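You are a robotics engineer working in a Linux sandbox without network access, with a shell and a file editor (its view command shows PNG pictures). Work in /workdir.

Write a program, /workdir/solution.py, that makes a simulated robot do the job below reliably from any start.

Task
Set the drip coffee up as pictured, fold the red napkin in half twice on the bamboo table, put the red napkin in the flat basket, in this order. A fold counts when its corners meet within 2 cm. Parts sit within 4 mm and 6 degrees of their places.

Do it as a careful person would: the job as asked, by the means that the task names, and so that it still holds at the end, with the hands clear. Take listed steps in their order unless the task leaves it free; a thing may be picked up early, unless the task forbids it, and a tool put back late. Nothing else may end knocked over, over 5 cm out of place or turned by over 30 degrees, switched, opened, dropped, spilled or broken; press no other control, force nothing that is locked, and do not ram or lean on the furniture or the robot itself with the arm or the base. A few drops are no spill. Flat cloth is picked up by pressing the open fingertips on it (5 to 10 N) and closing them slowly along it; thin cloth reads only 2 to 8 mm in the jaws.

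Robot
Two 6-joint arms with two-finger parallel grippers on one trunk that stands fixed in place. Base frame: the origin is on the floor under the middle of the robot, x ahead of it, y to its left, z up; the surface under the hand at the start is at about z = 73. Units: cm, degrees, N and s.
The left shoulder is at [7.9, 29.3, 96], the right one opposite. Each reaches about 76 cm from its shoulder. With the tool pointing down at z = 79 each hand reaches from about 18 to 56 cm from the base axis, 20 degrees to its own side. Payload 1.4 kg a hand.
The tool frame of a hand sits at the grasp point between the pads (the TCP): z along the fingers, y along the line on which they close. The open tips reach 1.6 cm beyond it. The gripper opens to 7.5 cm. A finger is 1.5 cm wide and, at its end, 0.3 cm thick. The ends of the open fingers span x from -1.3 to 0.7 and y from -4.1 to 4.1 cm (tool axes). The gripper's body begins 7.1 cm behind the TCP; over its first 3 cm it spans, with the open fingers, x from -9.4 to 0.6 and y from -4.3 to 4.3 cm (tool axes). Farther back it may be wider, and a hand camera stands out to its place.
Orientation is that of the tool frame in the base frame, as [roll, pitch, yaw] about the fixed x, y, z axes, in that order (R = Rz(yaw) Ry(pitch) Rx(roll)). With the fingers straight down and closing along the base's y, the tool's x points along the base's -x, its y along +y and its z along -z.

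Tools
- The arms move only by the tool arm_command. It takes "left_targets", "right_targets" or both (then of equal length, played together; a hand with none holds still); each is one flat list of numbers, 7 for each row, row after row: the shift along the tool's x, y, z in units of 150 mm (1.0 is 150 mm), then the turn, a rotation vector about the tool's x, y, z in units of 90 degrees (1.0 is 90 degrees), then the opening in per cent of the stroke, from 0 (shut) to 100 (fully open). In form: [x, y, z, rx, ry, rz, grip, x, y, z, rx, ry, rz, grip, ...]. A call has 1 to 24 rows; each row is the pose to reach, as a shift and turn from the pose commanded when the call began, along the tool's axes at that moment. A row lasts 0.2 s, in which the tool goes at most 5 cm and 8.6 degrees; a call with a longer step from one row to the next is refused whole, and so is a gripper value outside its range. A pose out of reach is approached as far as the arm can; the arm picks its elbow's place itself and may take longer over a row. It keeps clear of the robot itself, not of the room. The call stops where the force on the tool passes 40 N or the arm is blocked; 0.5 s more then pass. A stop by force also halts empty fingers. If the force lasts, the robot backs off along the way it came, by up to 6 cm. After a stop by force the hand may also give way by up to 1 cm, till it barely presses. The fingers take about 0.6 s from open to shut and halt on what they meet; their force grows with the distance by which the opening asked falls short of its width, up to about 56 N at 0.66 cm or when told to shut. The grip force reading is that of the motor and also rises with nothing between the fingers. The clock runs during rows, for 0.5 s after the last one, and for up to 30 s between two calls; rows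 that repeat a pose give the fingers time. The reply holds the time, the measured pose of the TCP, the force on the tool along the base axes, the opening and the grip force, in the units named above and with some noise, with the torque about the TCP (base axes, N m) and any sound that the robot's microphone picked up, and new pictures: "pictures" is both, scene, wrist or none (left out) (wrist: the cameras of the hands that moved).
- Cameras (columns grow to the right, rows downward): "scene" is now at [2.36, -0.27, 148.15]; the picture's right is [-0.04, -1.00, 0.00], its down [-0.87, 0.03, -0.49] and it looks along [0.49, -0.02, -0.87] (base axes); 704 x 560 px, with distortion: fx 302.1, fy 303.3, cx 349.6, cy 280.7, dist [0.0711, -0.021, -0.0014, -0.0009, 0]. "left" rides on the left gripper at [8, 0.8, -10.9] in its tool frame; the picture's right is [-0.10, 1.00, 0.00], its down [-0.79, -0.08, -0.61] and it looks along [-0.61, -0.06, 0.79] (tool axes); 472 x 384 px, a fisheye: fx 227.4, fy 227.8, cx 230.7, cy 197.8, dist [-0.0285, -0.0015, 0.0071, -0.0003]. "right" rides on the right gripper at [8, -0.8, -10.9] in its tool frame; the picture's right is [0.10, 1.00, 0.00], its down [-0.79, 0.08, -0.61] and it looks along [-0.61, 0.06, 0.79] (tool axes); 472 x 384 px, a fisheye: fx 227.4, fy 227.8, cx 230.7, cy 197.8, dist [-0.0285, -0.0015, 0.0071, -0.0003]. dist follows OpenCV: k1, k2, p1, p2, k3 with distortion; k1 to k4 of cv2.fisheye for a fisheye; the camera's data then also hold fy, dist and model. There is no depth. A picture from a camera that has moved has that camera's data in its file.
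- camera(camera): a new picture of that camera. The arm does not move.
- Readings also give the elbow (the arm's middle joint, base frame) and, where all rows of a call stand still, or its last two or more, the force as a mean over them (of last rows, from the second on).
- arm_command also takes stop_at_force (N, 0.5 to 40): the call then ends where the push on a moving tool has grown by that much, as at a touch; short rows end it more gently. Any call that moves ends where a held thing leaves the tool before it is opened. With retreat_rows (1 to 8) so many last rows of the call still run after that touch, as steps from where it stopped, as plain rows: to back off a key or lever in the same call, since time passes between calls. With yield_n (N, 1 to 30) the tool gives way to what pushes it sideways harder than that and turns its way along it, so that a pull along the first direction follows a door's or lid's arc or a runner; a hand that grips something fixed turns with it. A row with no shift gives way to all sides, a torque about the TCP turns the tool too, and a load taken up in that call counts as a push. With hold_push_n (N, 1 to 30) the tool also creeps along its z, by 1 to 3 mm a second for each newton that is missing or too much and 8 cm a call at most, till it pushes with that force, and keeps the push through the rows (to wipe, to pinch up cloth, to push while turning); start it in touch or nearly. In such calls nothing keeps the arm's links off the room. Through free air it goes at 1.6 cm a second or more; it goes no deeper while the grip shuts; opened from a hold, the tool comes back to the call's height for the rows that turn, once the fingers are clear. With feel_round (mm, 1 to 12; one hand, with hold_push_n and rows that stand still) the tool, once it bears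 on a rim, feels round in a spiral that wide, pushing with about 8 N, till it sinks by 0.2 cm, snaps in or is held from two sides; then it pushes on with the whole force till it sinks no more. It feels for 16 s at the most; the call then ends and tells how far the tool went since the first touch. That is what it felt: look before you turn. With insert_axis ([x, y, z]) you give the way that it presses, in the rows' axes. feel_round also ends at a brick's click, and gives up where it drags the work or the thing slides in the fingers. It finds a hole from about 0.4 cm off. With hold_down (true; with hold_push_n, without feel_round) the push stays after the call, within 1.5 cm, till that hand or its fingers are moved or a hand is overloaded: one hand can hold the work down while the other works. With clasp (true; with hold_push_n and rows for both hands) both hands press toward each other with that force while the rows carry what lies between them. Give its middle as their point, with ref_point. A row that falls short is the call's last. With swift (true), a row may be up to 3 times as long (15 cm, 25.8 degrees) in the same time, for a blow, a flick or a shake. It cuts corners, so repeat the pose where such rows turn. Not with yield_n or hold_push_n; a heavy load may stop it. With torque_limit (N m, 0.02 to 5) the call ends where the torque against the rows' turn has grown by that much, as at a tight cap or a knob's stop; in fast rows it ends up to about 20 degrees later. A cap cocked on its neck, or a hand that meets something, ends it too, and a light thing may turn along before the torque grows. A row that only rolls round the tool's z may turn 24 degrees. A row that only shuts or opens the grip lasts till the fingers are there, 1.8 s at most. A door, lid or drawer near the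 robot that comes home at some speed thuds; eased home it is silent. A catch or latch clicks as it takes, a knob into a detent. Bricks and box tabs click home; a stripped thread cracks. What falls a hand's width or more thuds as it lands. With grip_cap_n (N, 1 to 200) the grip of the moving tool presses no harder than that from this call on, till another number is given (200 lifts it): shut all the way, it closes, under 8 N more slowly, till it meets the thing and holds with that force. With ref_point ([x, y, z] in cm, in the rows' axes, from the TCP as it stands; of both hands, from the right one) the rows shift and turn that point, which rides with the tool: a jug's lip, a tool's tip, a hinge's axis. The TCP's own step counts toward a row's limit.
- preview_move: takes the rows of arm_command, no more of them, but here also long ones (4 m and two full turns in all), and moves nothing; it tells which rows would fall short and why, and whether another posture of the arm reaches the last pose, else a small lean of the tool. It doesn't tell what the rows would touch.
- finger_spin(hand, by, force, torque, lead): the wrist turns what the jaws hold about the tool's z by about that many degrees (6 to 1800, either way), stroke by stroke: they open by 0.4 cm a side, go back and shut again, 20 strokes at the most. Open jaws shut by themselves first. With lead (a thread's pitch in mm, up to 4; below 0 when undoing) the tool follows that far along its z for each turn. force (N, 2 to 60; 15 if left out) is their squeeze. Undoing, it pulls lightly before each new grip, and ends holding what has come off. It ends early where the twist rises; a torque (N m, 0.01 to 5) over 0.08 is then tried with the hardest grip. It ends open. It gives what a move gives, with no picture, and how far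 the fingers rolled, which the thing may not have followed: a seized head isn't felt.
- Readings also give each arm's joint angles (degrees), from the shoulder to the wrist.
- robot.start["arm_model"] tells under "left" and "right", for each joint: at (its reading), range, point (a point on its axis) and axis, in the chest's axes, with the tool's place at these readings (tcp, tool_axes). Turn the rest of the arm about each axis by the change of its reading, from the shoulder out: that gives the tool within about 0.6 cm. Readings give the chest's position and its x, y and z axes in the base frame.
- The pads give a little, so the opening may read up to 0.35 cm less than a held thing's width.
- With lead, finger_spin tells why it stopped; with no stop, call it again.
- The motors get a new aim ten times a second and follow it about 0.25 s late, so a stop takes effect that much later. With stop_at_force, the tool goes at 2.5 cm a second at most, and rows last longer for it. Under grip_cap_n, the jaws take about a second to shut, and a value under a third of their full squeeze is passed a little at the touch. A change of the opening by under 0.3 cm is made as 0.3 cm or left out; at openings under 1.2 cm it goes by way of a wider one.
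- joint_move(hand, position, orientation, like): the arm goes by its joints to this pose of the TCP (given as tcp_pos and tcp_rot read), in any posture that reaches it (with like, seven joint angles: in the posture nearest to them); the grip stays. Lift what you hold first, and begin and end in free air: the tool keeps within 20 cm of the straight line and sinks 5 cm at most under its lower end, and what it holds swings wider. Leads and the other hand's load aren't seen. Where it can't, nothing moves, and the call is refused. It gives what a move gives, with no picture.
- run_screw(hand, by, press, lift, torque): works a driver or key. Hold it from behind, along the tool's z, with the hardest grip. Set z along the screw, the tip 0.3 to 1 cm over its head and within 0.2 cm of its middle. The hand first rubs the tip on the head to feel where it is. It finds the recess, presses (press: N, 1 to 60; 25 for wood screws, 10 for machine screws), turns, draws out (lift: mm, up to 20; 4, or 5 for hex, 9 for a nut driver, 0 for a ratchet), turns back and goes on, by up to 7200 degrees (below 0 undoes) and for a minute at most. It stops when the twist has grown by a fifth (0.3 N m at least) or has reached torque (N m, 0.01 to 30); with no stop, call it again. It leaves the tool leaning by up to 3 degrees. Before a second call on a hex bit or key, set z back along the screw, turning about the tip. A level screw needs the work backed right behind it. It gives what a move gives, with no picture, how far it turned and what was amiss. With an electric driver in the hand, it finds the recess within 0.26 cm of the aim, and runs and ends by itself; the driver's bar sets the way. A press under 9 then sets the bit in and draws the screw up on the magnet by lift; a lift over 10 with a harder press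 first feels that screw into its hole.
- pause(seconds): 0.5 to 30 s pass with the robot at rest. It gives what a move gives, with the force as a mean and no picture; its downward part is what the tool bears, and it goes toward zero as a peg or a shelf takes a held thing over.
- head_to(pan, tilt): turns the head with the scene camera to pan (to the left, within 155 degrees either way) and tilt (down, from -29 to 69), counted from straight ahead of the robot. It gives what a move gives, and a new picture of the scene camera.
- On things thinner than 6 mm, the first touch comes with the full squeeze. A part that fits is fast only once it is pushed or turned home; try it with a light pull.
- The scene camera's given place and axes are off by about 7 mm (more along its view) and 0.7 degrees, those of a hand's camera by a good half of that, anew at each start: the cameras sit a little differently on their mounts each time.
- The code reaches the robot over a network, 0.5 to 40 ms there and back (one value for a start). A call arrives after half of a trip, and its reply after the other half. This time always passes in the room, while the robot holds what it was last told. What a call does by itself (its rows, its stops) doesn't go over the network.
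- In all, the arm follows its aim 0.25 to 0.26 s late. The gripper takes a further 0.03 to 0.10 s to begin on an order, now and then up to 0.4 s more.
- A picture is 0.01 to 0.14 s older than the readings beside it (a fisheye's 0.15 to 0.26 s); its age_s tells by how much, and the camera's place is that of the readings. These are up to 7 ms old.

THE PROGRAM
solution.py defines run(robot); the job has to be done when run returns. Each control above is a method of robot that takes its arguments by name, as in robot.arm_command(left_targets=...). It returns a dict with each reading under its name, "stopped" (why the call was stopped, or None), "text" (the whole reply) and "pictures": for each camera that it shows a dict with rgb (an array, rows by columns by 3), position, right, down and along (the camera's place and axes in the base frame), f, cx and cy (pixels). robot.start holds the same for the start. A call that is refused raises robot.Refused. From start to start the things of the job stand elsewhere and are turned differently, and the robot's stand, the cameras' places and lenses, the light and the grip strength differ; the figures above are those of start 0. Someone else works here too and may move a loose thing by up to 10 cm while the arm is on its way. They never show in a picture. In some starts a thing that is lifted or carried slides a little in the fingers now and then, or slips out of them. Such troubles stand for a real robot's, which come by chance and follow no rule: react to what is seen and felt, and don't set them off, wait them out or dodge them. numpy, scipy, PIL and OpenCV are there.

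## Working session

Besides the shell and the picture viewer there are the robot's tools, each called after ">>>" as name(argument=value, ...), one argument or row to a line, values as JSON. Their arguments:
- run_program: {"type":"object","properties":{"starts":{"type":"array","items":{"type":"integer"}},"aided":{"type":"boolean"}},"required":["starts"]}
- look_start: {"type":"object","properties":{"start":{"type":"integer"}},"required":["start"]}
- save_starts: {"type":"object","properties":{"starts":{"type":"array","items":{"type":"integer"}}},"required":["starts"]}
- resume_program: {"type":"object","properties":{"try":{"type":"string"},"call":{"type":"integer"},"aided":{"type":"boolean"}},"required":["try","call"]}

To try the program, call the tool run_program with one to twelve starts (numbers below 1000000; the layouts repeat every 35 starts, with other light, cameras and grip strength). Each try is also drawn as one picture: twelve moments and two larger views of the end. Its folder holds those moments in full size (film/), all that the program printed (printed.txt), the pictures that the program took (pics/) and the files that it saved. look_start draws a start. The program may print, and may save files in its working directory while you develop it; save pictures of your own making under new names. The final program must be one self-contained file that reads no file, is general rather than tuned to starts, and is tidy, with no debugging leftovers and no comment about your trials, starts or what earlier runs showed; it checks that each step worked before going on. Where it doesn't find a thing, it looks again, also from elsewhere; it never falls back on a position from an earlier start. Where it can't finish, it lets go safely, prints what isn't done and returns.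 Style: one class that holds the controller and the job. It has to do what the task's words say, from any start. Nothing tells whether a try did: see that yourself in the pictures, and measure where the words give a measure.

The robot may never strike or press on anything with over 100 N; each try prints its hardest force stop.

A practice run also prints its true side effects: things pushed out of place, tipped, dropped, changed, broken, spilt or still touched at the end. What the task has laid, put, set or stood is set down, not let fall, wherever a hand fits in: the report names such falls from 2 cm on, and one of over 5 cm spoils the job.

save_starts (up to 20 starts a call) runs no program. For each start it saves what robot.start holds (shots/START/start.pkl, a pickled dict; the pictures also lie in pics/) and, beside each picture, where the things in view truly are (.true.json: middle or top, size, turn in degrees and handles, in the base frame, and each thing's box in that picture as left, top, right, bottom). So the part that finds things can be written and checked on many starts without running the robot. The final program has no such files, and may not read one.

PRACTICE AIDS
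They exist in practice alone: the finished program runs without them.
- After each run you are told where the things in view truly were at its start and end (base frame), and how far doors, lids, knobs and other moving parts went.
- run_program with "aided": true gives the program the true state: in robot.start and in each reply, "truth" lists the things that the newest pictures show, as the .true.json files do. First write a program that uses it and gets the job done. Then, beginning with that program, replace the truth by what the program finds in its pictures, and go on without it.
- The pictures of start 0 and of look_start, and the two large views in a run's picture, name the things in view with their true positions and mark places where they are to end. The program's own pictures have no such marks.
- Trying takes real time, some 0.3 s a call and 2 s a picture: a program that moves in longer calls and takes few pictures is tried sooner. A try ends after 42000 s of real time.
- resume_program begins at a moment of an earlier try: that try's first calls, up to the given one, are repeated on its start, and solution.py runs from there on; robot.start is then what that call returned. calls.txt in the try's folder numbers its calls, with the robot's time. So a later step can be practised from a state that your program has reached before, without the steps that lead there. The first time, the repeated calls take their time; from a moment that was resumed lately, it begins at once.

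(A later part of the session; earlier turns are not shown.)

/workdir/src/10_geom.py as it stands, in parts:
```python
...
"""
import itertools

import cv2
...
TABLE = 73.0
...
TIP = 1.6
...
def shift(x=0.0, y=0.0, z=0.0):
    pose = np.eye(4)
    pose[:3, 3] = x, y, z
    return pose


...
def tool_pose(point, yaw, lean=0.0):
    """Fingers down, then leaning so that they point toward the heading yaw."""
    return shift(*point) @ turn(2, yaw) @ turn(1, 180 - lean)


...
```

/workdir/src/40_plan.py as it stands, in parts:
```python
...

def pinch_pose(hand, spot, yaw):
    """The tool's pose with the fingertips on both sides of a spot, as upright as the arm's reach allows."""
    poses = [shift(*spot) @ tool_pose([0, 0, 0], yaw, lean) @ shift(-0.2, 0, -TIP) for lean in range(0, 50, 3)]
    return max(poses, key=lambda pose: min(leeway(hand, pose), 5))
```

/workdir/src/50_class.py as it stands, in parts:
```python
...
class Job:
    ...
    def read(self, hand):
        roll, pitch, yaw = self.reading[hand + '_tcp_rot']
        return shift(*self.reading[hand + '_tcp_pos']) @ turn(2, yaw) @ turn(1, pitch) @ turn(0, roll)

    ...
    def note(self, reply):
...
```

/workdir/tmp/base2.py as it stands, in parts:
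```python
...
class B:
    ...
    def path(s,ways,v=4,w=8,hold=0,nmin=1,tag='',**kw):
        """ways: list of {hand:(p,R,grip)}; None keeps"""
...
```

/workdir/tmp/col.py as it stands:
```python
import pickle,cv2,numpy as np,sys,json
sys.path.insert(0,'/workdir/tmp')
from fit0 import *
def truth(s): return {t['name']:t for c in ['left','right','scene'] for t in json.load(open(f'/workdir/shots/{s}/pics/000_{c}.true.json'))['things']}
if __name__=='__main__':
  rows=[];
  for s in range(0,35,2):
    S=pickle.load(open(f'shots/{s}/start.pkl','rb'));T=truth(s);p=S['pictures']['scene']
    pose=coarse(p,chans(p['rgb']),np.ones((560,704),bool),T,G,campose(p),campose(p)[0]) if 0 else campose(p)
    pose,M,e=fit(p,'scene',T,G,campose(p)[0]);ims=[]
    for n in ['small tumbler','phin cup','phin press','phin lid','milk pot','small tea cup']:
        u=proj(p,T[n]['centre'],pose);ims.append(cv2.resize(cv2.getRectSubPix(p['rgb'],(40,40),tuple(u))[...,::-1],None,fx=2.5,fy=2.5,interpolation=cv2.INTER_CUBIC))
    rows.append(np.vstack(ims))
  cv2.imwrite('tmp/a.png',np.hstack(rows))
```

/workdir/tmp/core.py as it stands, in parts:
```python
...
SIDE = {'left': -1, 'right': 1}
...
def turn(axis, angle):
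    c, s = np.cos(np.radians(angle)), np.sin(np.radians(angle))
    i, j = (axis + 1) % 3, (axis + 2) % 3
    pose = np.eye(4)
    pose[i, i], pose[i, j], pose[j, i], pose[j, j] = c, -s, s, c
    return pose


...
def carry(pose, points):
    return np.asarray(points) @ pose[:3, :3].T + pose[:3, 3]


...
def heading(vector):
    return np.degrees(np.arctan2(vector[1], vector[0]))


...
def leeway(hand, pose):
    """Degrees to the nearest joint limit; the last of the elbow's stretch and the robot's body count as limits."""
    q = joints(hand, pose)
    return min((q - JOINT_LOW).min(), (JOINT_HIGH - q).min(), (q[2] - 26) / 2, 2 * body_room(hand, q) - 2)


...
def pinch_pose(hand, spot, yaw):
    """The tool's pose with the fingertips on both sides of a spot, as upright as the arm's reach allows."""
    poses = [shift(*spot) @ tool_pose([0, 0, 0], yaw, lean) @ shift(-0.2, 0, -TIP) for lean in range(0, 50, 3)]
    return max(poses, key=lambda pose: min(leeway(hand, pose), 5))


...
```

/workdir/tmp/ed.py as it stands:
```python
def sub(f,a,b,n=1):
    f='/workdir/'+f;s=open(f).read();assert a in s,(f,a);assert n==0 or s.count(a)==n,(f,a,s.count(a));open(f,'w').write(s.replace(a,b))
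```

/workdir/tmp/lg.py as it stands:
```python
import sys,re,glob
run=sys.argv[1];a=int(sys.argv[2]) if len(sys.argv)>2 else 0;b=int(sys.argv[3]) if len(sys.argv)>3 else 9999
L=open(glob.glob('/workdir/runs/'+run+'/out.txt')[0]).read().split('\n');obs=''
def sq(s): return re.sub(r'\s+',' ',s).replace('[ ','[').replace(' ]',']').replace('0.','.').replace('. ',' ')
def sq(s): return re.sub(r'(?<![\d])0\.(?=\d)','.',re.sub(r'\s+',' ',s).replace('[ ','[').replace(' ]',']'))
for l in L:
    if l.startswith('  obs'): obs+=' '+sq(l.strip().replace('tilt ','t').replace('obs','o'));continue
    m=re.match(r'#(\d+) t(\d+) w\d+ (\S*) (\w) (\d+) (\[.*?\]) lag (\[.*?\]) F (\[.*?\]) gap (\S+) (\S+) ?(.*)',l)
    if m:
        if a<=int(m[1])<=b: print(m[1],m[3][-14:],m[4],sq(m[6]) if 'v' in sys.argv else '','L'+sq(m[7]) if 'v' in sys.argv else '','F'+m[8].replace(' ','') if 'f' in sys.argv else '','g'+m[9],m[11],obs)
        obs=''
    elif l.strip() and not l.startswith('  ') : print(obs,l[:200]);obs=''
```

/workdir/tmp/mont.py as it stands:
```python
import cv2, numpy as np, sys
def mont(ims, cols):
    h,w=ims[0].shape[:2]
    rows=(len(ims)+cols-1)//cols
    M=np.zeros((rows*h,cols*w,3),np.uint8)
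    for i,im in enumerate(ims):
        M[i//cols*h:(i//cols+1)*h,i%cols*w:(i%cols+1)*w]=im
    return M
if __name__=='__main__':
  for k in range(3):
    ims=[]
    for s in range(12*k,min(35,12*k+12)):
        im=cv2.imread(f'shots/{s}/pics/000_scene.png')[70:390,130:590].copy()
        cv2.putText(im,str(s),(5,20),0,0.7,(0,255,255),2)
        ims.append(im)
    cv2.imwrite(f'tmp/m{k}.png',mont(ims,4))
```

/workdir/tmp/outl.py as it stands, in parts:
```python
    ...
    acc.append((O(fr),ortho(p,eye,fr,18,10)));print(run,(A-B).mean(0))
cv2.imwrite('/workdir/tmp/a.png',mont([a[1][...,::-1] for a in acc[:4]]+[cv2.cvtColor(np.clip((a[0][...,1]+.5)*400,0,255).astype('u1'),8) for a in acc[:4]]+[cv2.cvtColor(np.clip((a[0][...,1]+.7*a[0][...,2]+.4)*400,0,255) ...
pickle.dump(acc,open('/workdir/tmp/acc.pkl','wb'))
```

```bash
cd /workdir; grep -h RES runs/016_*/out.txt | awk '{k=$3" "$4; a[k]=a[k]" "$5 $6} END{for(k in a) print k, a[k]}' | sort; grep -h -A8 Traceback runs/016_start36/out.txt | tail -2; tail -3 runs/016_start36/out.txt|cut -c1-200; grep -h -E 'hover|press|shut' runs/016_start3[58]/out.txt | head -12;  tail -qn1 runs/016_*/out.txt | head -3; grep '^#' runs/016_start35/out.txt | tail -1 | cut -c1-30
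```

```text
2.5 0.3  [0.0,0.0] [0.23,0.16] [0.05,0.0] [0.0,0.0] [0.0,0.0] [0.14,0.16]
3.7 -0.6  [0.17,0.18] [0.21,0.0] [0.19,0.19] [0.0,0.19] [0.22,0.22] [0.29,0.25]
3.7 0.3  [0.19,0.18] [0.0,0.19] [0.22,0.29] [0.18,0.15] [0.2,0.2] [0.17,0.2]
3.7 1.0  [0.0,0.0] [0.16,0.16] [0.2,0.25] [0.21,0.18] [0.0,0.0] [0.0,0.17]
5 -0.6  [0.17,0.18] [0.18,0.18] [0.19,0.19] [0.19,0.21] [0.18,0.22] [0.22,0.16]
5 0.3  [0.22,0.22] [0.25,0.18] [0.22,0.19] [0.19,0.21] [0.59,0.2] [0.25,0.22]
5 1.0  [0.19,0.22] [0.22,0.27] [0.18,0.18] [0.18,0.23] [0.2,0.2]
7 -0.6  [0.22,0.24] [0.0,0.19] [0.2,0.77] [0.21,0.21] [0.16,0.25] [0.2,0.17]
  File "solution.py", line 953, in settle
    self.note(self.robot.joint_move(hand=hand, position=self.reading[hand + '_tcp_pos'],
Refused: it found no way there; nothing moved

END 37 4.055110582
hover left [ 0.04  0.13 -1.41 -0.05 -0.03  0.21] lean 0
hover right [-0.09 -0.15 -1.5   0.54 -0.27  0.18] lean 1
press left [-0.02  0.21 -0.15 -0.18  0.04  0.21]
press right [-0.1  -0.14  0.19  0.36 -0.18  0.15]
shut left [ 0.11  0.34 -0.21 -0.54  0.88  0.04]
shut right [-0.1  -0.29  0.06  0.53  0.07 -0.01]
hover left [ 0.05  0.18 -1.43 -0.36  0.17  0.08] lean 0
hover right [-0.16 -0.02 -1.64  0.48 -0.38 -0.21] lean 1
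press left [ 0.07  0.14 -0.18 -0.36  0.24  0.07]
press right [-0.09 -0.04  0.22  0.35 -0.1  -0.21]
shut left [ 0.3   0.08 -0.3   0.22  1.16 -0.27]
shut right [-0.35 -0.4   0.13  0.85 -0.29 -0.31]
END 51 5.148688922
END 37 4.055110582
END 52 5.110622112
#51 t107 w595  r 7 [30.18  6.8
```

```bash
cd /workdir; cat > tmp/sv.py <<'E'
import sys,cv2,glob,numpy as np
sys.path.insert(0,'/workdir/tmp')
from mont import mont
# sv.py run cols scale x0,y0,x1,y1 start:tag ...
ims=[];sc=float(sys.argv[3]);x0,y0,x1,y1=map(int,sys.argv[4].split(','))
for a in sys.argv[5:]:
    st,tags=a.split(':')
    for s in st.split(','):
      for t in tags.split(','):
        f=glob.glob(f'/workdir/runs/{sys.argv[1]}_*{s}/{t}.png')
        im=cv2.imread(f[0]) if f else np.zeros((560,704,3),'u1')
        im=cv2.resize(im[y0:y1,x0:x1][::-1,::-1],None,fx=sc,fy=sc,interpolation=cv2.INTER_CUBIC);cv2.putText(im,s+' '+t,(3,14),0,.5,(0,255,255),1);ims.append(im)
cv2.imwrite('/workdir/tmp/a.png',mont(ims,int(sys.argv[2])))
E
grep -H 'RES 0' runs/016_*/out.txt | cut -c10-60; python3 tmp/sv.py 016 6 1.15 130,100,330,260 38,55,45,52,36,43:t0b_l,t0c_l,t0d_l,t0b_r,t0c_r,t0d_r
```

```text
start35/out.txt:RES 0 2.5 0.3 [0.0, 0.0] margin [5.
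start36/out.txt:RES 0 3.7 0.3 [0.19, 0.18] margin [
start38/out.txt:RES 0 5 0.3 [0.25, 0.18] margin [3.
start43/out.txt:RES 0 3.7 1.0 [0.16, 0.16] margin [
start45/out.txt:RES 0 5 -0.6 [0.19, 0.19] margin [2
start46/out.txt:RES 0 7 -0.6 [0.2, 0.77] margin [3.
start48/out.txt:RES 0 3.7 -0.6 [0.0, 0.19] margin [
start52/out.txt:RES 0 5 1.0 [0.18, 0.18] margin [4.
start53/out.txt:RES 0 2.5 0.3 [0.0, 0.0] margin [7.
start54/out.txt:RES 0 3.7 0.3 [0.2, 0.2] margin [4.
start55/out.txt:RES 0 5 0.3 [0.25, 0.22] margin [3.
start57/out.txt:RES 0 3.7 1.0 [0.0, 0.17] margin [9
```

View /workdir/tmp/a.png

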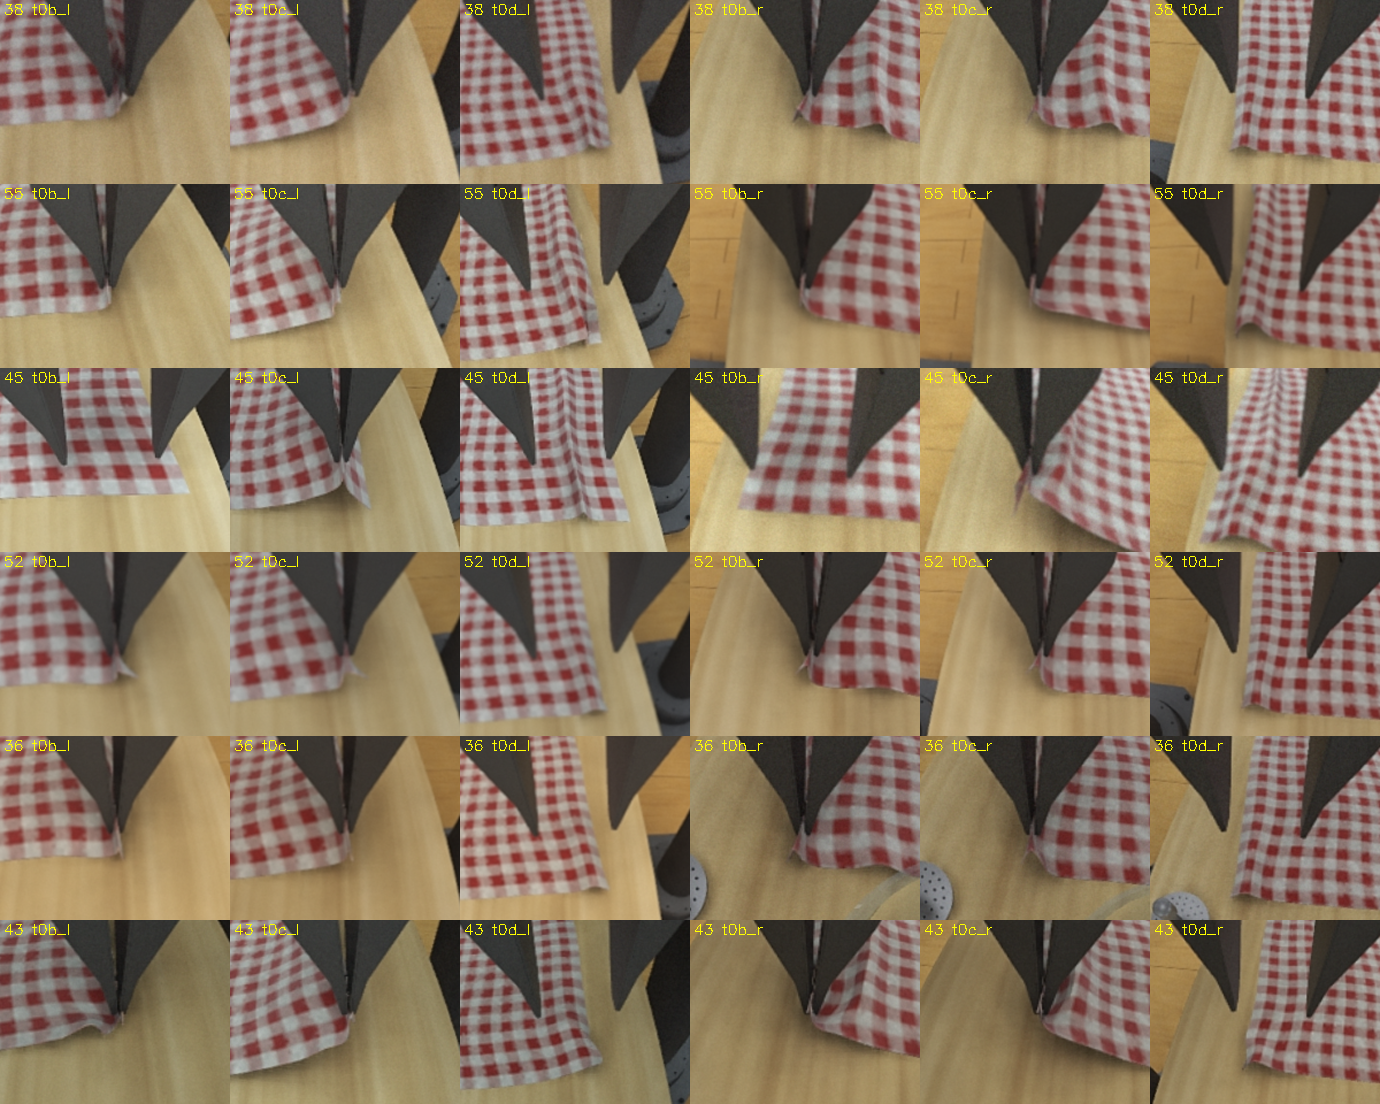

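```bash
cd /workdir; grep -h '^#' runs/016_*/out.txt | sed 's/.*gap [^ ]* [^ ]* //' | sort | uniq -c | cut -c1-150; cat > tmp/reach1.py <<'E'
from rp import *
from col import truth
def lean(p): return np.degrees(np.arccos(-p[2,2]))
for s in range(35):
    T=truth(s);C=np.array(T['red napkin']['own_corners']);e=T.get('bamboo table',{'top':[70]})['top'][0]-35.5
    a=heading(C[2]+C[3]-C[0]-C[1]);R=turn(2,a);out='%2d e%.0f'%(s,e)
    def f(h,p,yaw,z=0):
        P=pinch_pose(h,np.array([p[0],p[1],73+z]),yaw);return ' %s%2.0f/%2.0f'%(h[0],lean(P),min(leeway(h,P),9))
    out+=' |near'
    for h,i in (('left',0),('right',1)): out+=f(h,C[i]+carry(R,[2.5,SIDE[h]*2.2,0]),a+90*SIDE[h])
    pull=max(0,min(C[2:,0].min()-(e+17),C[2:,0].max()-50));D=C-[pull,0,0];out+=' |pull %2.0f'%pull
    for h,i in (('left',0),('right',1)): out+=f(h,D[i]+carry(R,[5.5,SIDE[h]*2.2,0]),a+90*SIDE[h],3)
    out+=' |top'
    for h,i in (('left',0),('right',1)): out+=f(h,D[i]+carry(R,[15,SIDE[h]*2.2,0]),a+90*SIDE[h],9)
    out+=' |far'
    for h,i in (('left',3),('right',2)): out+=f(h,D[i]+carry(R,[-2,SIDE[h]*2.2,0]),a+90*SIDE[h],1)
    out+=' |f2'+f('left',D[3]+carry(R,[-7.5,-2.5,0]),a)+f('left',D[2]+carry(R,[-7.5,2,0]),a)
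    b=T['flat basket'];out+=' |carry'+f('right',D[2]+carry(R,[-6,2.5,0]),a)+f('right',np.array(b['centre'])+[1.5,-4,0],b['yaw']+90,1)
    print(out)
E
cd tmp; python3 reach1.py
```

```text
    738 
      4 row 1 (row 1: the arm would meet the other arm; short by 0.4 cm and 0.0 degrees)
      2 row 1 (row 1: the arm would meet the other arm; short by 0.5 cm and 1.0 degrees)
      4 row 1 (row 1: the arm would meet the other arm; short by 0.6 cm and 0.0 degrees)
      2 row 1 (row 1: the arm would meet the other arm; short by 0.7 cm and 0.0 degrees)
      2 row 1 (row 1: the arm would meet the other arm; short by 0.8 cm and 0.0 degrees)
      2 row 1 (row 1: the arm would meet the other arm; short by 0.9 cm and 0.0 degrees)
      2 row 1 (row 1: the arm would meet the other arm; short by 1.2 cm and 0.0 degrees)row 1 (row
      2 row 2 (row 2: the arm would meet the other arm; short by 0.4 cm and 0.0 degrees)
      3 row 2 (row 2: the arm would meet the other arm; short by 0.5 cm and 0.0 degrees)
      2 row 2 (row 2: the arm would meet the other arm; short by 0.6 cm and 0.0 degrees)
      1 row 2 (row 2: the arm would meet the other arm; short by 0.7 cm and 0.0 degrees)
      1 row 2 (row 2: the arm would meet the other arm; short by 0.7 cm and 1.0 degrees)
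      1 row 2 (row 2: the arm would meet the other arm; short by 0.7 cm and 2.0 degrees)
      2 row 2 (row 2: the arm would meet the other arm; short by 0.8 cm and 0.0 degrees)
      2 row 2 (row 2: the arm would meet the other arm; short by 0.9 cm and 0.0 degrees)
      2 row 2 (row 2: the arm would meet the other arm; short by 1.3 cm and 0.0 degrees)
      2 row 3 (row 3: the arm would meet the other arm; short by 0.5 cm and 0.0 degrees)
      2 row 4 (row 4: the arm is stretched; short by 1.0 cm and 0.0 degrees)
      1 row 4 (row 4: the arm would meet the other arm; short by 0.9 cm and 0.0 degrees)
      2 row 6 (row 6: the arm is stretched; short by 0.6 cm and 0.0 degrees)
      2 row 6 (row 6: the arm is stretched; short by 0.7 cm and 0.0 degrees)
      1 row 6 (row 6: the arm would meet the other arm; short by 0.2 cm and 4.0 degrees)
     14 stopped in row 1 (left hand): the arm was blocked (arm near the other arm); the commanded 
      2 stopped in row 10 (right hand): the held thing left the tool; the commanded pose is now th
      2 stopped in row 12 (left hand): the held thing left the tool; the commanded pose is now the
      2 stopped in row 12 (right hand): the held thing left the tool; the commanded pose is now th
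      4 stopped in row 13 (left hand): the held thing left the tool; the commanded pose is now the
      2 stopped in row 13 (right hand): the held thing left the tool; the commanded pose is now th
      2 stopped in row 19 (left hand): the held thing left the tool; the commanded pose is now the
      2 stopped in row 19 (right hand): the held thing left the tool; the commanded pose is now th
     12 stopped in row 2 (left hand): the arm was blocked (arm near the other arm); the commanded 
      2 stopped in row 3 (left hand): the arm was blocked (arm near the other arm); the commanded 
      2 stopped in row 3 (left hand): the held thing left the tool; the commanded pose is now the 
      2 stopped in row 4 (left hand): the arm was blocked (arm near the other arm); the commanded 
      2 stopped in row 4 (left hand): the held thing left the tool; the commanded pose is now the 
      2 stopped in row 5 (left hand): the held thing left the tool; the commanded pose is now the 
      2 stopped in row 6 (left hand): the arm was blocked (arm near the other arm); the commanded 
      2 stopped in row 8 (left hand): the held thing left the tool; the commanded pose is now the 
      2 stopped in row 8 (right hand): the held thing left the tool; the commanded pose is now the
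      2 stopped in row 9 (left hand): the held thing left the tool; the commanded pose is now the 
 0 e24 |near l 0/ 9 r 0/ 9 |pull 12 l18/-0 r27/ 2 |top l 0/ 9 r 0/ 8 |far l 0/ 9 r24/ 5 |f2 l 0/ 9 l 0/ 9 |carry r15/ 8 r 0/ 9
 1 e30 |near l 0/ 9 r 0/ 9 |pull 18 l15/-3 r39/ 2 |top l 0/ 9 r 0/ 9 |far l 0/ 9 r 6/ 6 |f2 l 0/ 9 l 0/ 9 |carry r 0/ 8 r 0/ 9
 2 e30 |near l 0/ 9 r 0/ 8 |pull 12 l18/ 2 r15/ 0 |top l 0/ 9 r 3/ 8 |far l 0/ 9 r21/ 5 |f2 l 0/ 9 l 0/ 9 |carry r15/ 7 r 0/ 9
 3 e30 |near l 0/ 9 r 0/ 9 |pull 15 l21/-0 r27/ 2 |top l 0/ 9 r 0/ 9 |far l 0/ 9 r21/ 9 |f2 l 0/ 9 l 0/ 9 |carry r 9/ 7 r 9/ 9
 4 e30 |near l 0/ 9 r 6/ 6 |pull 16 l18/ 2 r15/ 0 |top l 0/ 9 r 3/ 8 |far l 0/ 9 r24/ 9 |f2 l 0/ 9 l 0/ 9 |carry r15/ 7 r 0/ 9
 5 e34 |near l 0/ 9 r 3/ 9 |pull 21 l 0/ 6 r 0/ 5 |top l 0/ 9 r 0/ 9 |far l 0/ 9 r12/ 8 |f2 l 0/ 9 l 3/ 9 |carry r 3/ 8 r 9/ 6
 6 e24 |near l 0/ 9 r 0/ 9 |pull 10 l24/ 1 r24/ 2 |top l 0/ 9 r 0/ 9 |far l 0/ 9 r 0/ 9 |f2 l 0/ 9 l 6/ 7 |carry r 0/ 9 r 0/ 9
 7 e20 |near l48/ 1 r 0/-2 |pull  3 l36/ 2 r12/-0 |top l 0/ 9 r 0/ 9 |far l 0/ 9 r 0/ 9 |f2 l 0/ 9 l 6/ 7 |carry r 0/ 9 r 0/ 9
 8 e20 |near l 0/ 8 r 0/ 9 |pull  8 l18/-1 r30/ 2 |top l 0/ 9 r 0/ 9 |far l 0/ 9 r15/ 5 |f2 l 0/ 9 l 0/ 9 |carry r 6/ 7 r 0/ 9
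 9 e34 |near l 0/ 9 r 0/ 9 |pull 15 l 0/ 8 r 0/ 6 |top l 0/ 9 r 0/ 9 |far l 0/ 9 r 0/ 9 |f2 l 0/ 9 l15/ 9 |carry r 0/ 9 r15/ 6
10 e30 |near l 0/ 9 r 3/ 5 |pull 13 l18/ 2 r18/ 2 |top l 0/ 9 r 6/ 7 |far l 0/ 9 r27/ 5 |f2 l 0/ 9 l 0/ 9 |carry r21/ 8 r 0/ 9
11 e24 |near l 0/ 9 r 0/ 9 |pull  8 l15/ 2 r15/ 0 |top l 0/ 9 r 6/ 9 |far l 0/ 9 r24/ 7 |f2 l 0/ 9 l 0/ 9 |carry r18/ 7 r 0/ 9
12 e30 |near l 0/ 9 r 0/ 9 |pull 14 l30/ 2 r18/ 1 |top l 0/ 9 r 0/ 9 |far l 0/ 9 r 3/ 6 |f2 l 0/ 9 l 0/ 9 |carry r 0/ 9 r 0/ 9
13 e30 |near l 0/ 9 r15/ 9 |pull 15 l 9/ 2 r18/ 2 |top l 0/ 9 r12/ 6 |far l 0/ 9 r36/ 9 |f2 l 0/ 9 l 0/ 9 |carry r30/ 8 r 0/ 9
14 e30 |near l 0/ 9 r 0/ 9 |pull 17 l30/ 2 r15/ 0 |top l 0/ 9 r 0/ 9 |far l 0/ 9 r15/ 7 |f2 l 0/ 9 l 0/ 9 |carry r 6/ 7 r 3/ 9
15 e30 |near l 0/ 9 r 0/ 9 |pull 13 l24/ 1 r24/ 2 |top l 0/ 9 r 3/ 9 |far l 0/ 9 r24/ 5 |f2 l 0/ 9 l 0/ 9 |carry r15/ 6 r 9/ 9
16 e34 |near l 0/ 9 r 0/ 9 |pull 18 l 0/ 7 r 0/ 6 |top l 0/ 9 r 0/ 9 |far l 0/ 9 r 0/ 6 |f2 l 0/ 9 l12/ 8 |carry r 0/ 9 r18/ 9
17 e34 |near l 0/ 9 r 0/ 9 |pull 18 l12/ 5 r15/ 5 |top l 0/ 9 r 0/ 9 |far l 0/ 9 r 9/ 7 |f2 l 0/ 9 l 3/ 6 |carry r 0/ 6 r 6/ 9
18 e34 |near l 0/ 9 r24/ 9 |pull 21 l 3/ 5 r 0/ 7 |top l 0/ 9 r 9/ 6 |far l 0/ 9 r39/ 6 |f2 l 0/ 9 l 0/ 9 |carry r27/ 9 r 0/ 6
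19 e24 |near l 0/ 9 r 0/ 9 |pull 12 l15/-2 r33/ 2 |top l 0/ 9 r 0/ 9 |far l 0/ 9 r18/ 6 |f2 l 0/ 9 l 0/ 9 |carry r 9/ 9 r 0/ 9
20 e24 |near l 0/ 9 r 0/ 8 |pull  9 l15/ 2 r 9/-2 |top l 0/ 9 r 0/ 9 |far l 0/ 9 r15/ 7 |f2 l 0/ 9 l 0/ 9 |carry r 9/ 8 r 0/ 9
21 e30 |near l 0/ 9 r 0/ 9 |pull 13 l21/ 0 r27/ 2 |top l 0/ 9 r 0/ 9 |far l 0/ 9 r 9/ 8 |f2 l 0/ 9 l 0/ 9 |carry r 0/ 7 r 0/ 9
22 e34 |near l 0/ 9 r18/ 7 |pull 20 l 0/ 9 r 0/ 6 |top l 0/ 9 r 6/ 6 |far l 0/ 9 r27/ 8 |f2 l 0/ 9 l 0/ 9 |carry r21/ 8 r 6/ 9
23 e30 |near l 0/ 9 r 0/ 9 |pull 13 l24/ 1 r24/ 2 |top l 0/ 9 r 0/ 9 |far l 0/ 9 r 0/ 9 |f2 l 0/ 9 l 9/ 9 |carry r 0/ 9 r 9/ 9
24 e34 |near l 0/ 9 r 0/ 9 |pull 17 l 0/ 9 r 0/ 7 |top l 0/ 9 r 0/ 9 |far l 0/ 9 r 6/ 5 |f2 l 0/ 9 l 6/ 7 |carry r 0/ 9 r21/ 9
25 e34 |near l 0/ 9 r 9/ 7 |pull 20 l 6/ 5 r12/ 5 |top l 0/ 9 r 0/ 9 |far l 0/ 9 r21/ 6 |f2 l 0/ 9 l 0/ 9 |carry r12/ 8 r 3/ 6
26 e24 |near l 0/ 6 r 0/ 6 |pull  6 l30/ 2 r18/ 1 |top l 0/ 9 r 0/ 9 |far l 0/ 9 r 3/ 7 |f2 l 0/ 9 l 0/ 9 |carry r 0/ 9 r 0/ 9
27 e34 |near l 0/ 9 r 0/ 9 |pull 18 l12/ 5 r15/ 5 |top l 0/ 9 r 0/ 9 |far l 0/ 9 r 9/ 7 |f2 l 0/ 9 l 3/ 6 |carry r 0/ 6 r15/ 9
28 e30 |near l 0/ 9 r24/ 9 |pull 19 l 6/ 1 r18/ 1 |top l 0/ 9 r15/ 6 |far l 0/ 9 r36/ 7 |f2 l 0/ 9 l 0/ 9 |carry r33/ 6 r18/ 9
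29 e20 |near l30/-1 r18/-0 |pull  2 l24/ 1 r21/ 2 |top l 0/ 9 r 0/ 9 |far l 0/ 9 r 9/ 7 |f2 l 0/ 9 l 0/ 9 |carry r 0/ 6 r 0/ 9
30 e34 |near l 0/ 9 r 6/ 9 |pull 19 l12/ 5 r15/ 5 |top l 0/ 9 r 0/ 9 |far l 0/ 9 r21/ 6 |f2 l 0/ 9 l 0/ 9 |carry r12/ 8 r 6/ 9
31 e34 |near l 0/ 9 r 0/ 9 |pull 19 l 0/ 9 r 0/ 6 |top l 0/ 9 r 0/ 9 |far l 0/ 9 r 9/ 8 |f2 l 0/ 9 l 6/ 9 |carry r 0/ 7 r 6/ 5
32 e30 |near l 0/ 9 r 0/ 9 |pull 12 l24/ 1 r24/ 2 |top l 0/ 9 r 0/ 9 |far l 0/ 9 r18/ 6 |f2 l 0/ 9 l 0/ 9 |carry r 9/ 7 r 0/ 9
33 e24 |near l 0/ 9 r 0/ 9 |pull 14 l30/ 2 r18/ 1 |top l 0/ 9 r 0/ 9 |far l 0/ 9 r 3/ 5 |f2 l 0/ 9 l 0/ 9 |carry r 0/ 9 r 0/ 9
34 e30 |near l 0/ 9 r 0/ 9 |pull 15 l27/ 2 r18/ 2 |top l 0/ 9 r 0/ 9 |far l 0/ 9 r15/ 8 |f2 l 0/ 9 l 0/ 9 |carry r 6/ 8 r 0/ 9
```

```bash
cd /workdir; for r in 38 55 46; do python3 tmp/lg.py 016_start$r 9 30 f| cut -c1-150 | grep -v -E 'hover|press|shut|^edge' | sed 's/ o[0-9].*//' | grep -v ' r F' | head -22; echo; done; grep -h 'held thing' runs/016_start55/calls.txt | head -2
```

```text
9 travel r   F[-1.6,-0.3,1.1] g4.99  
10  l   F[-0.1,0.3,0.0] g4.99  
10  r   F[0.1,-0.1,0.3] g4.99  
11  l   F[-0.3,-0.2,-0.3] g4.99  
11  r   F[-0.9,-1.6,0.7] g4.99  
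12 nudge r   F[0.6,-0.2,0.3] g4.99  
13  l   F[-1.5,0.1,5.8] g4.99  
13  r   F[0.0,1.0,5.2] g4.99  
14  l   F[-1.0,0.1,7.5] g0.87  
14  r   F[-1.5,-0.6,7.8] g0.18  
15  l   F[0.4,-0.2,0.2] g0.25  
15  r   F[1.0,0.6,-0.5] g0.18  
 RES 0 5 0.3 [0.25, 0.18] margin [3.87 5.23]
18  l   F[0.1,-0.7,0.5] g0.25  
18  r   F[-0.3,0.0,-0.3] g0.18  
19  l   F[0.3,0.4,-0.4] g3.96  
19  r   F[0.9,0.9,-1.0] g3.98  
20  l   F[0.6,-0.1,-0.5] g3.96  
20  r   F[-0.3,0.1,-1.0] g3.98  
21  l   F[-0.4,0.1,0.4] g4.95  
21  r   F[-0.5,-0.7,0.1] g4.99  


9 travel r   F[-0.9,0.1,-1.2] g5.0  
10  l   F[0.0,0.6,-0.3] g5.0  
10  r   F[0.3,0.1,0.3] g5.0  
11  l   F[0.0,-0.2,0.8] g5.0  
11  r   F[-0.1,0.5,0.1] g5.0  
12  l   F[-1.7,-0.9,8.1] g4.99  
12  r   F[-2.1,-0.5,1.6] g5.0  
13  l   F[-1.1,-0.5,8.0] g0.25  
13  r   F[0.0,-1.5,8.5] g0.22  
14  l   F[-0.1,0.4,-1.0] g0.25  
14  r   F[0.4,0.1,0.2] g0.22  
 RES 0 5 0.3 [0.25, 0.22] margin [3.37 0.5 ]
17  l   F[0.0,-0.2,0.9] g0.25  
17  r   F[-0.4,-0.4,0.1] g0.22  
18  l   F[-0.2,-0.1,0.0] g3.94  
18  r   F[1.1,0.6,-0.3] g4.01  
19  l   F[1.3,-0.1,0.3] g3.94  
19  r   F[0.4,0.6,0.3] g4.01  
20  l   F[0.0,1.0,0.1] g5.06  
20  r   F[-0.4,-1.8,-0.2] g5.02  
21  l   F[0.8,0.1,-1.0] g5.06  


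9 travel r   F[-0.6,-0.4,-0.1] g7.0  
10  l   F[0.2,0.2,-1.0] g7.0  
10  r   F[0.0,-0.3,0.0] g7.0  
11  l   F[-0.2,-1.4,0.6] g7.0  
11  r   F[-0.1,-0.5,0.2] g7.0  
12  l   F[-1.7,-1.0,6.4] g6.98  
12  r   F[0.9,0.9,3.4] g7.0  
13  l   F[0.4,-0.3,0.8] g0.7 stopped in row 19 (left hand): the held thing left the tool; the commanded pose is now the 
13  r   F[0.4,1.1,-0.4] g0.97 stopped in row 19 (left hand): the held thing left the tool; the commanded pose is now the 
14  l   F[-0.4,-0.1,-0.5] g0.2  
14  r   F[-0.1,0.5,-1.1] g0.77  
 RES 0 7 -0.6 [0.2, 0.77] margin [3.46 1.88]
17  l   F[0.7,0.5,0.3] g0.2  
17  r   F[-1.6,-3.4,0.2] g0.77  
18  l   F[0.0,0.5,0.3] g4.0  
18  r   F[-1.0,-0.1,0.0] g3.98  
19  l   F[0.5,0.0,-0.5] g4.0  
19  r   F[0.4,-0.2,0.0] g3.98  
20  l   F[-0.1,-0.4,0.9] g5.0  
20  r   F[0.0,-1.8,-0.4] g4.99  
21  l   F[-0.2,0.0,0.3] g5.0  
```

```bash
cd /workdir; grep -h 'held thing' runs/016_*/out.txt | awk '{print $5}' | sort | uniq -c; grep -H -B1 'held thing' runs/016_*/out.txt | grep -E ' l [0-9]+ .*held' | sed -E 's/runs.016_//; s/\[[^]]*\] lag \[[^]]*\]//; s/; the comm.*//' | cut -c1-130; grep -h -B2 'stretched' runs/016_*/out.txt | grep -E 'stretched' | sed -E 's/lag.*row/row/' | cut -c1-120
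```

```text
      4 13
     12 17
      4 23
      2 8
      6 9
start35/out.txt:#13 t30 w87  l 9  F [-1.2, 0.4, 2.0] gap 1.46 0.1 stopped in row 3 (left hand): the held thing left the tool
start35/out.txt:#23 t49 w182  l 17  F [-0.4, -0.4, 0.8] gap 0.85 0.3 stopped in row 12 (left hand): the held thing left the tool
start35/out.txt:#34 t77 w368  l 17  F [-0.3, 0.0, 0.7] gap 0.64 0.1 stopped in row 13 (left hand): the held thing left the tool
start38/out.txt:#25 t56 w295  l 17  F [0.2, 0.6, 0.4] gap 0.74 0.1 stopped in row 13 (right hand): the held thing left the tool
start38/out.txt:#37 t82 w504  l 8  F [0.1, -0.8, -0.9] gap 0.21 43.5 stopped in row 8 (right hand): the held thing left the tool
start45/out.txt:#13 t40 w157  l 17  F [0.1, -0.8, 0.0] gap 0.67 0.0 stopped in row 13 (left hand): the held thing left the tool
start45/out.txt:#23 t63 w343  l 13  F [0.2, -0.1, 0.4] gap 0.65 0.2 stopped in row 9 (left hand): the held thing left the tool
start45/out.txt:#43 t104 w647  l 17  F [0.4, -0.3, 0.1] gap 1.56 0.0 stopped in row 10 (right hand): the held thing left the tool
start46/out.txt:#13 t42 w182  l 23  F [0.4, -0.3, 0.8] gap 0.7 0.6 stopped in row 19 (left hand): the held thing left the tool
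start48/out.txt:#23 t54 w233  l 9  F [1.1, 0.6, 0.1] gap 0.78 0.1 stopped in row 5 (left hand): the held thing left the tool
start52/out.txt:#44 t106 w657  l 23  F [0.7, 0.3, -0.3] gap 0.57 0.0 stopped in row 19 (right hand): the held thing left the tool
start53/out.txt:#13 t32 w92  l 9  F [0.2, 0.4, -1.0] gap 1.06 0.0 stopped in row 4 (left hand): the held thing left the tool
start54/out.txt:#48 t102 w716  l 17  F [-0.2, 0.3, -0.3] gap 1.03 0.1 stopped in row 12 (right hand): the held thing left the tool
start55/out.txt:#33 t97 w659  l 13  F [-0.4, 0.6, -0.7] gap 0.95 0.1 stopped in row 8 (left hand): the held thing left the tool
#45 t109 w665  l 8 [43.63 33.81 76.01] row 4: the arm is stretched; short by 1.0 cm and 0.0 degrees)
#45 t109 w665  r 8 [44.51 14.8  73.44] row 4: the arm is stretched; short by 1.0 cm and 0.0 degrees)
#25 t64 w355  l 9 [45.94 33.97 76.  ] row 6: the arm is stretched; short by 0.7 cm and 0.0 degrees)
#25 t64 w355  r 9 [45.97 15.59 74.65] row 6: the arm is stretched; short by 0.7 cm and 0.0 degrees)
#35 t83 w512  l 9 [46.18 32.62 75.62] row 6: the arm is stretched; short by 0.6 cm and 0.0 degrees)
#35 t83 w512  r 9 [46.13 13.16 75.7 ] row 6: the arm is stretched; short by 0.6 cm and 0.0 degrees)
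```

```bash
cd /workdir
python3 - <<'E'
import sys;sys.path.insert(0,'/workdir/tmp')
from ed import sub
s=open('/workdir/src/40_plan.py').read()
s=s[:s.index("\n\ndef pinch_pose")]
s+='''

# Cloth is pinched with this opening, the outer fingertip just off the hem; the jaws gather what lies between.
PINCH, FLAP = 5.0, 4.7
TIPS = np.array([0.2, 0, TIP])


def tips_pose(spot, yaw, lean):
    return shift(*spot) @ tool_pose([0, 0, 0], yaw, lean) @ shift(*-TIPS)


def least_lean(hand, spot, yaw, least, reading=lambda pose: pose):
    """The least lean with which the fingertips reach a spot with ease, and the leeway that it leaves."""
    options = []
    for lean in range(least, 46, 2):
        options.append((lean, leeway(hand, reading(tips_pose(spot, yaw, lean)))))
        if options[-1][1] > 4:
            break
    return max(options, key=lambda option: min(option[1], 4) - option[0] / 12)


def hem_frame(start, end, along):
    """A frame on the hem from start to end, along cm from its middle, with x pointing into the cloth."""
    return shift(*(start + end)[:2] / 2, TABLE) @ turn(2, heading(end - start) + 90) @ shift(y=along)


def fold_frames(corners, side, along):
    """The frames of a grip on one side's hem and of where the fold lays it, both with x the way it goes."""
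    a, b, c, d = np.roll(corners, -side, 0)
    return hem_frame(a, b, along), hem_frame(d, c, along)


def facing(hand, frame, crosswise):
    """The yaw with the jaws across a hem: the hands face each other, or a single one faces ahead."""
    wanted = 90 * SIDE[hand] if crosswise else 0
    return wanted + (heading(frame[:2, 1]) - wanted + 90) % 180 - 90
'''
open('/workdir/src/40_plan.py','w').write(s)
sub('src/50_class.py','''            self.note(self.robot.joint_move(hand=hand, position=self.reading[hand + '_tcp_pos'],
                                            orientation=self.reading[hand + '_tcp_rot'],
                                            like=self.reading[hand + '_joint angles']))
            self.adrift.discard(hand)
''','''            with contextlib.suppress(self.robot.Refused):
                self.note(self.robot.joint_move(hand=hand, position=self.reading[hand + '_tcp_pos'],
                                                orientation=self.reading[hand + '_tcp_rot'],
                                                like=self.reading[hand + '_joint angles']))
                self.adrift.discard(hand)
''')
sub('src/10_geom.py','import itertools\n','import contextlib\nimport itertools\n')
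E
grep -h -A3 '^shut right' runs/016_start55/out.txt | sed -E 's/F \[.*//' | cut -c1-120 | head -4; grep -h -B1 -A3 '^RES 0' runs/016_start55/out.txt | grep '^#' | cut -c1-120;  grep -h -A12 '^RES 0' runs/016_start55/out.txt | grep '^#' | cut -c1-120
```

```text
shut right [-0.41 -0.83 -0.01  2.24 -0.55 -0.23]
  obs9 l   | tumbler off [-11.48   5.5   -1.21] tilt 0.1 ERR [ 0.08 -0.12 -0.05] ttilt 0
  obs10 r  pre:84  | tumbler off [-11.48   5.49  -1.21] tilt 0.1 ERR [ 0.08 -0.12 -0.05] ttilt 0
#14 t43 w208  l 8 [30.5  35.72 77.87] lag [-1.42 -0.24 -1.07] 
#14 t43 w208  r 8 [28.39 10.55 75.53] lag [-0.47 -0.29 -2.98] F [0.4, 0.1, 0.2] gap 0.22 23.9 
#17 t46 w237  l 5 [30.46 35.63 75.73] lag [ 0.05 -0.07  0.1 ] F [0.0, -0.2, 0.9] gap 0.25 13.8 
#17 t46 w237  r 5 [28.15 10.34 75.39] lag [ 0.05  0.07 -0.22] F [-0.4, -0.4, 0.1] gap 0.22 24.0 
#18 t47 w250  l 4 [30.34 35.54 75.63] lag [-0.08 -0.08 -0.  ] F [-0.2, -0.1, 0.0] gap 3.94 0.1 
#17 t46 w237  l 5 [30.46 35.63 75.73] lag [ 0.05 -0.07  0.1 ] F [0.0, -0.2, 0.9] gap 0.25 13.8 
#17 t46 w237  r 5 [28.15 10.34 75.39] lag [ 0.05  0.07 -0.22] F [-0.4, -0.4, 0.1] gap 0.22 24.0 
#18 t47 w250  l 4 [30.34 35.54 75.63] lag [-0.08 -0.08 -0.  ] F [-0.2, -0.1, 0.0] gap 3.94 0.1 
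#18 t47 w250  r 4 [28.09 10.2  75.43] lag [-0.02 -0.07 -0.19] F [1.1, 0.6, -0.3] gap 4.01 0.0 
#19 t49 w261  l 6 [30.01 35.56 81.44] lag [-0.3  -0.1  -0.13] F [1.3, -0.1, 0.3] gap 3.94 0.1 
#19 t49 w261  r 6 [27.97 10.12 81.08] lag [-0.03 -0.2  -0.51] F [0.4, 0.6, 0.3] gap 4.01 0.0 
#20 t50 w267  l 3 [30.8 34.5 79.9] lag [-0.13 -0.02  0.25] F [0.0, 1.0, 0.1] gap 5.06 0.1 
#20 t50 w267  r 3 [29.21 11.59 79.92] lag [0.   0.08 0.27] F [-0.4, -1.8, -0.2] gap 5.02 0.2 
```

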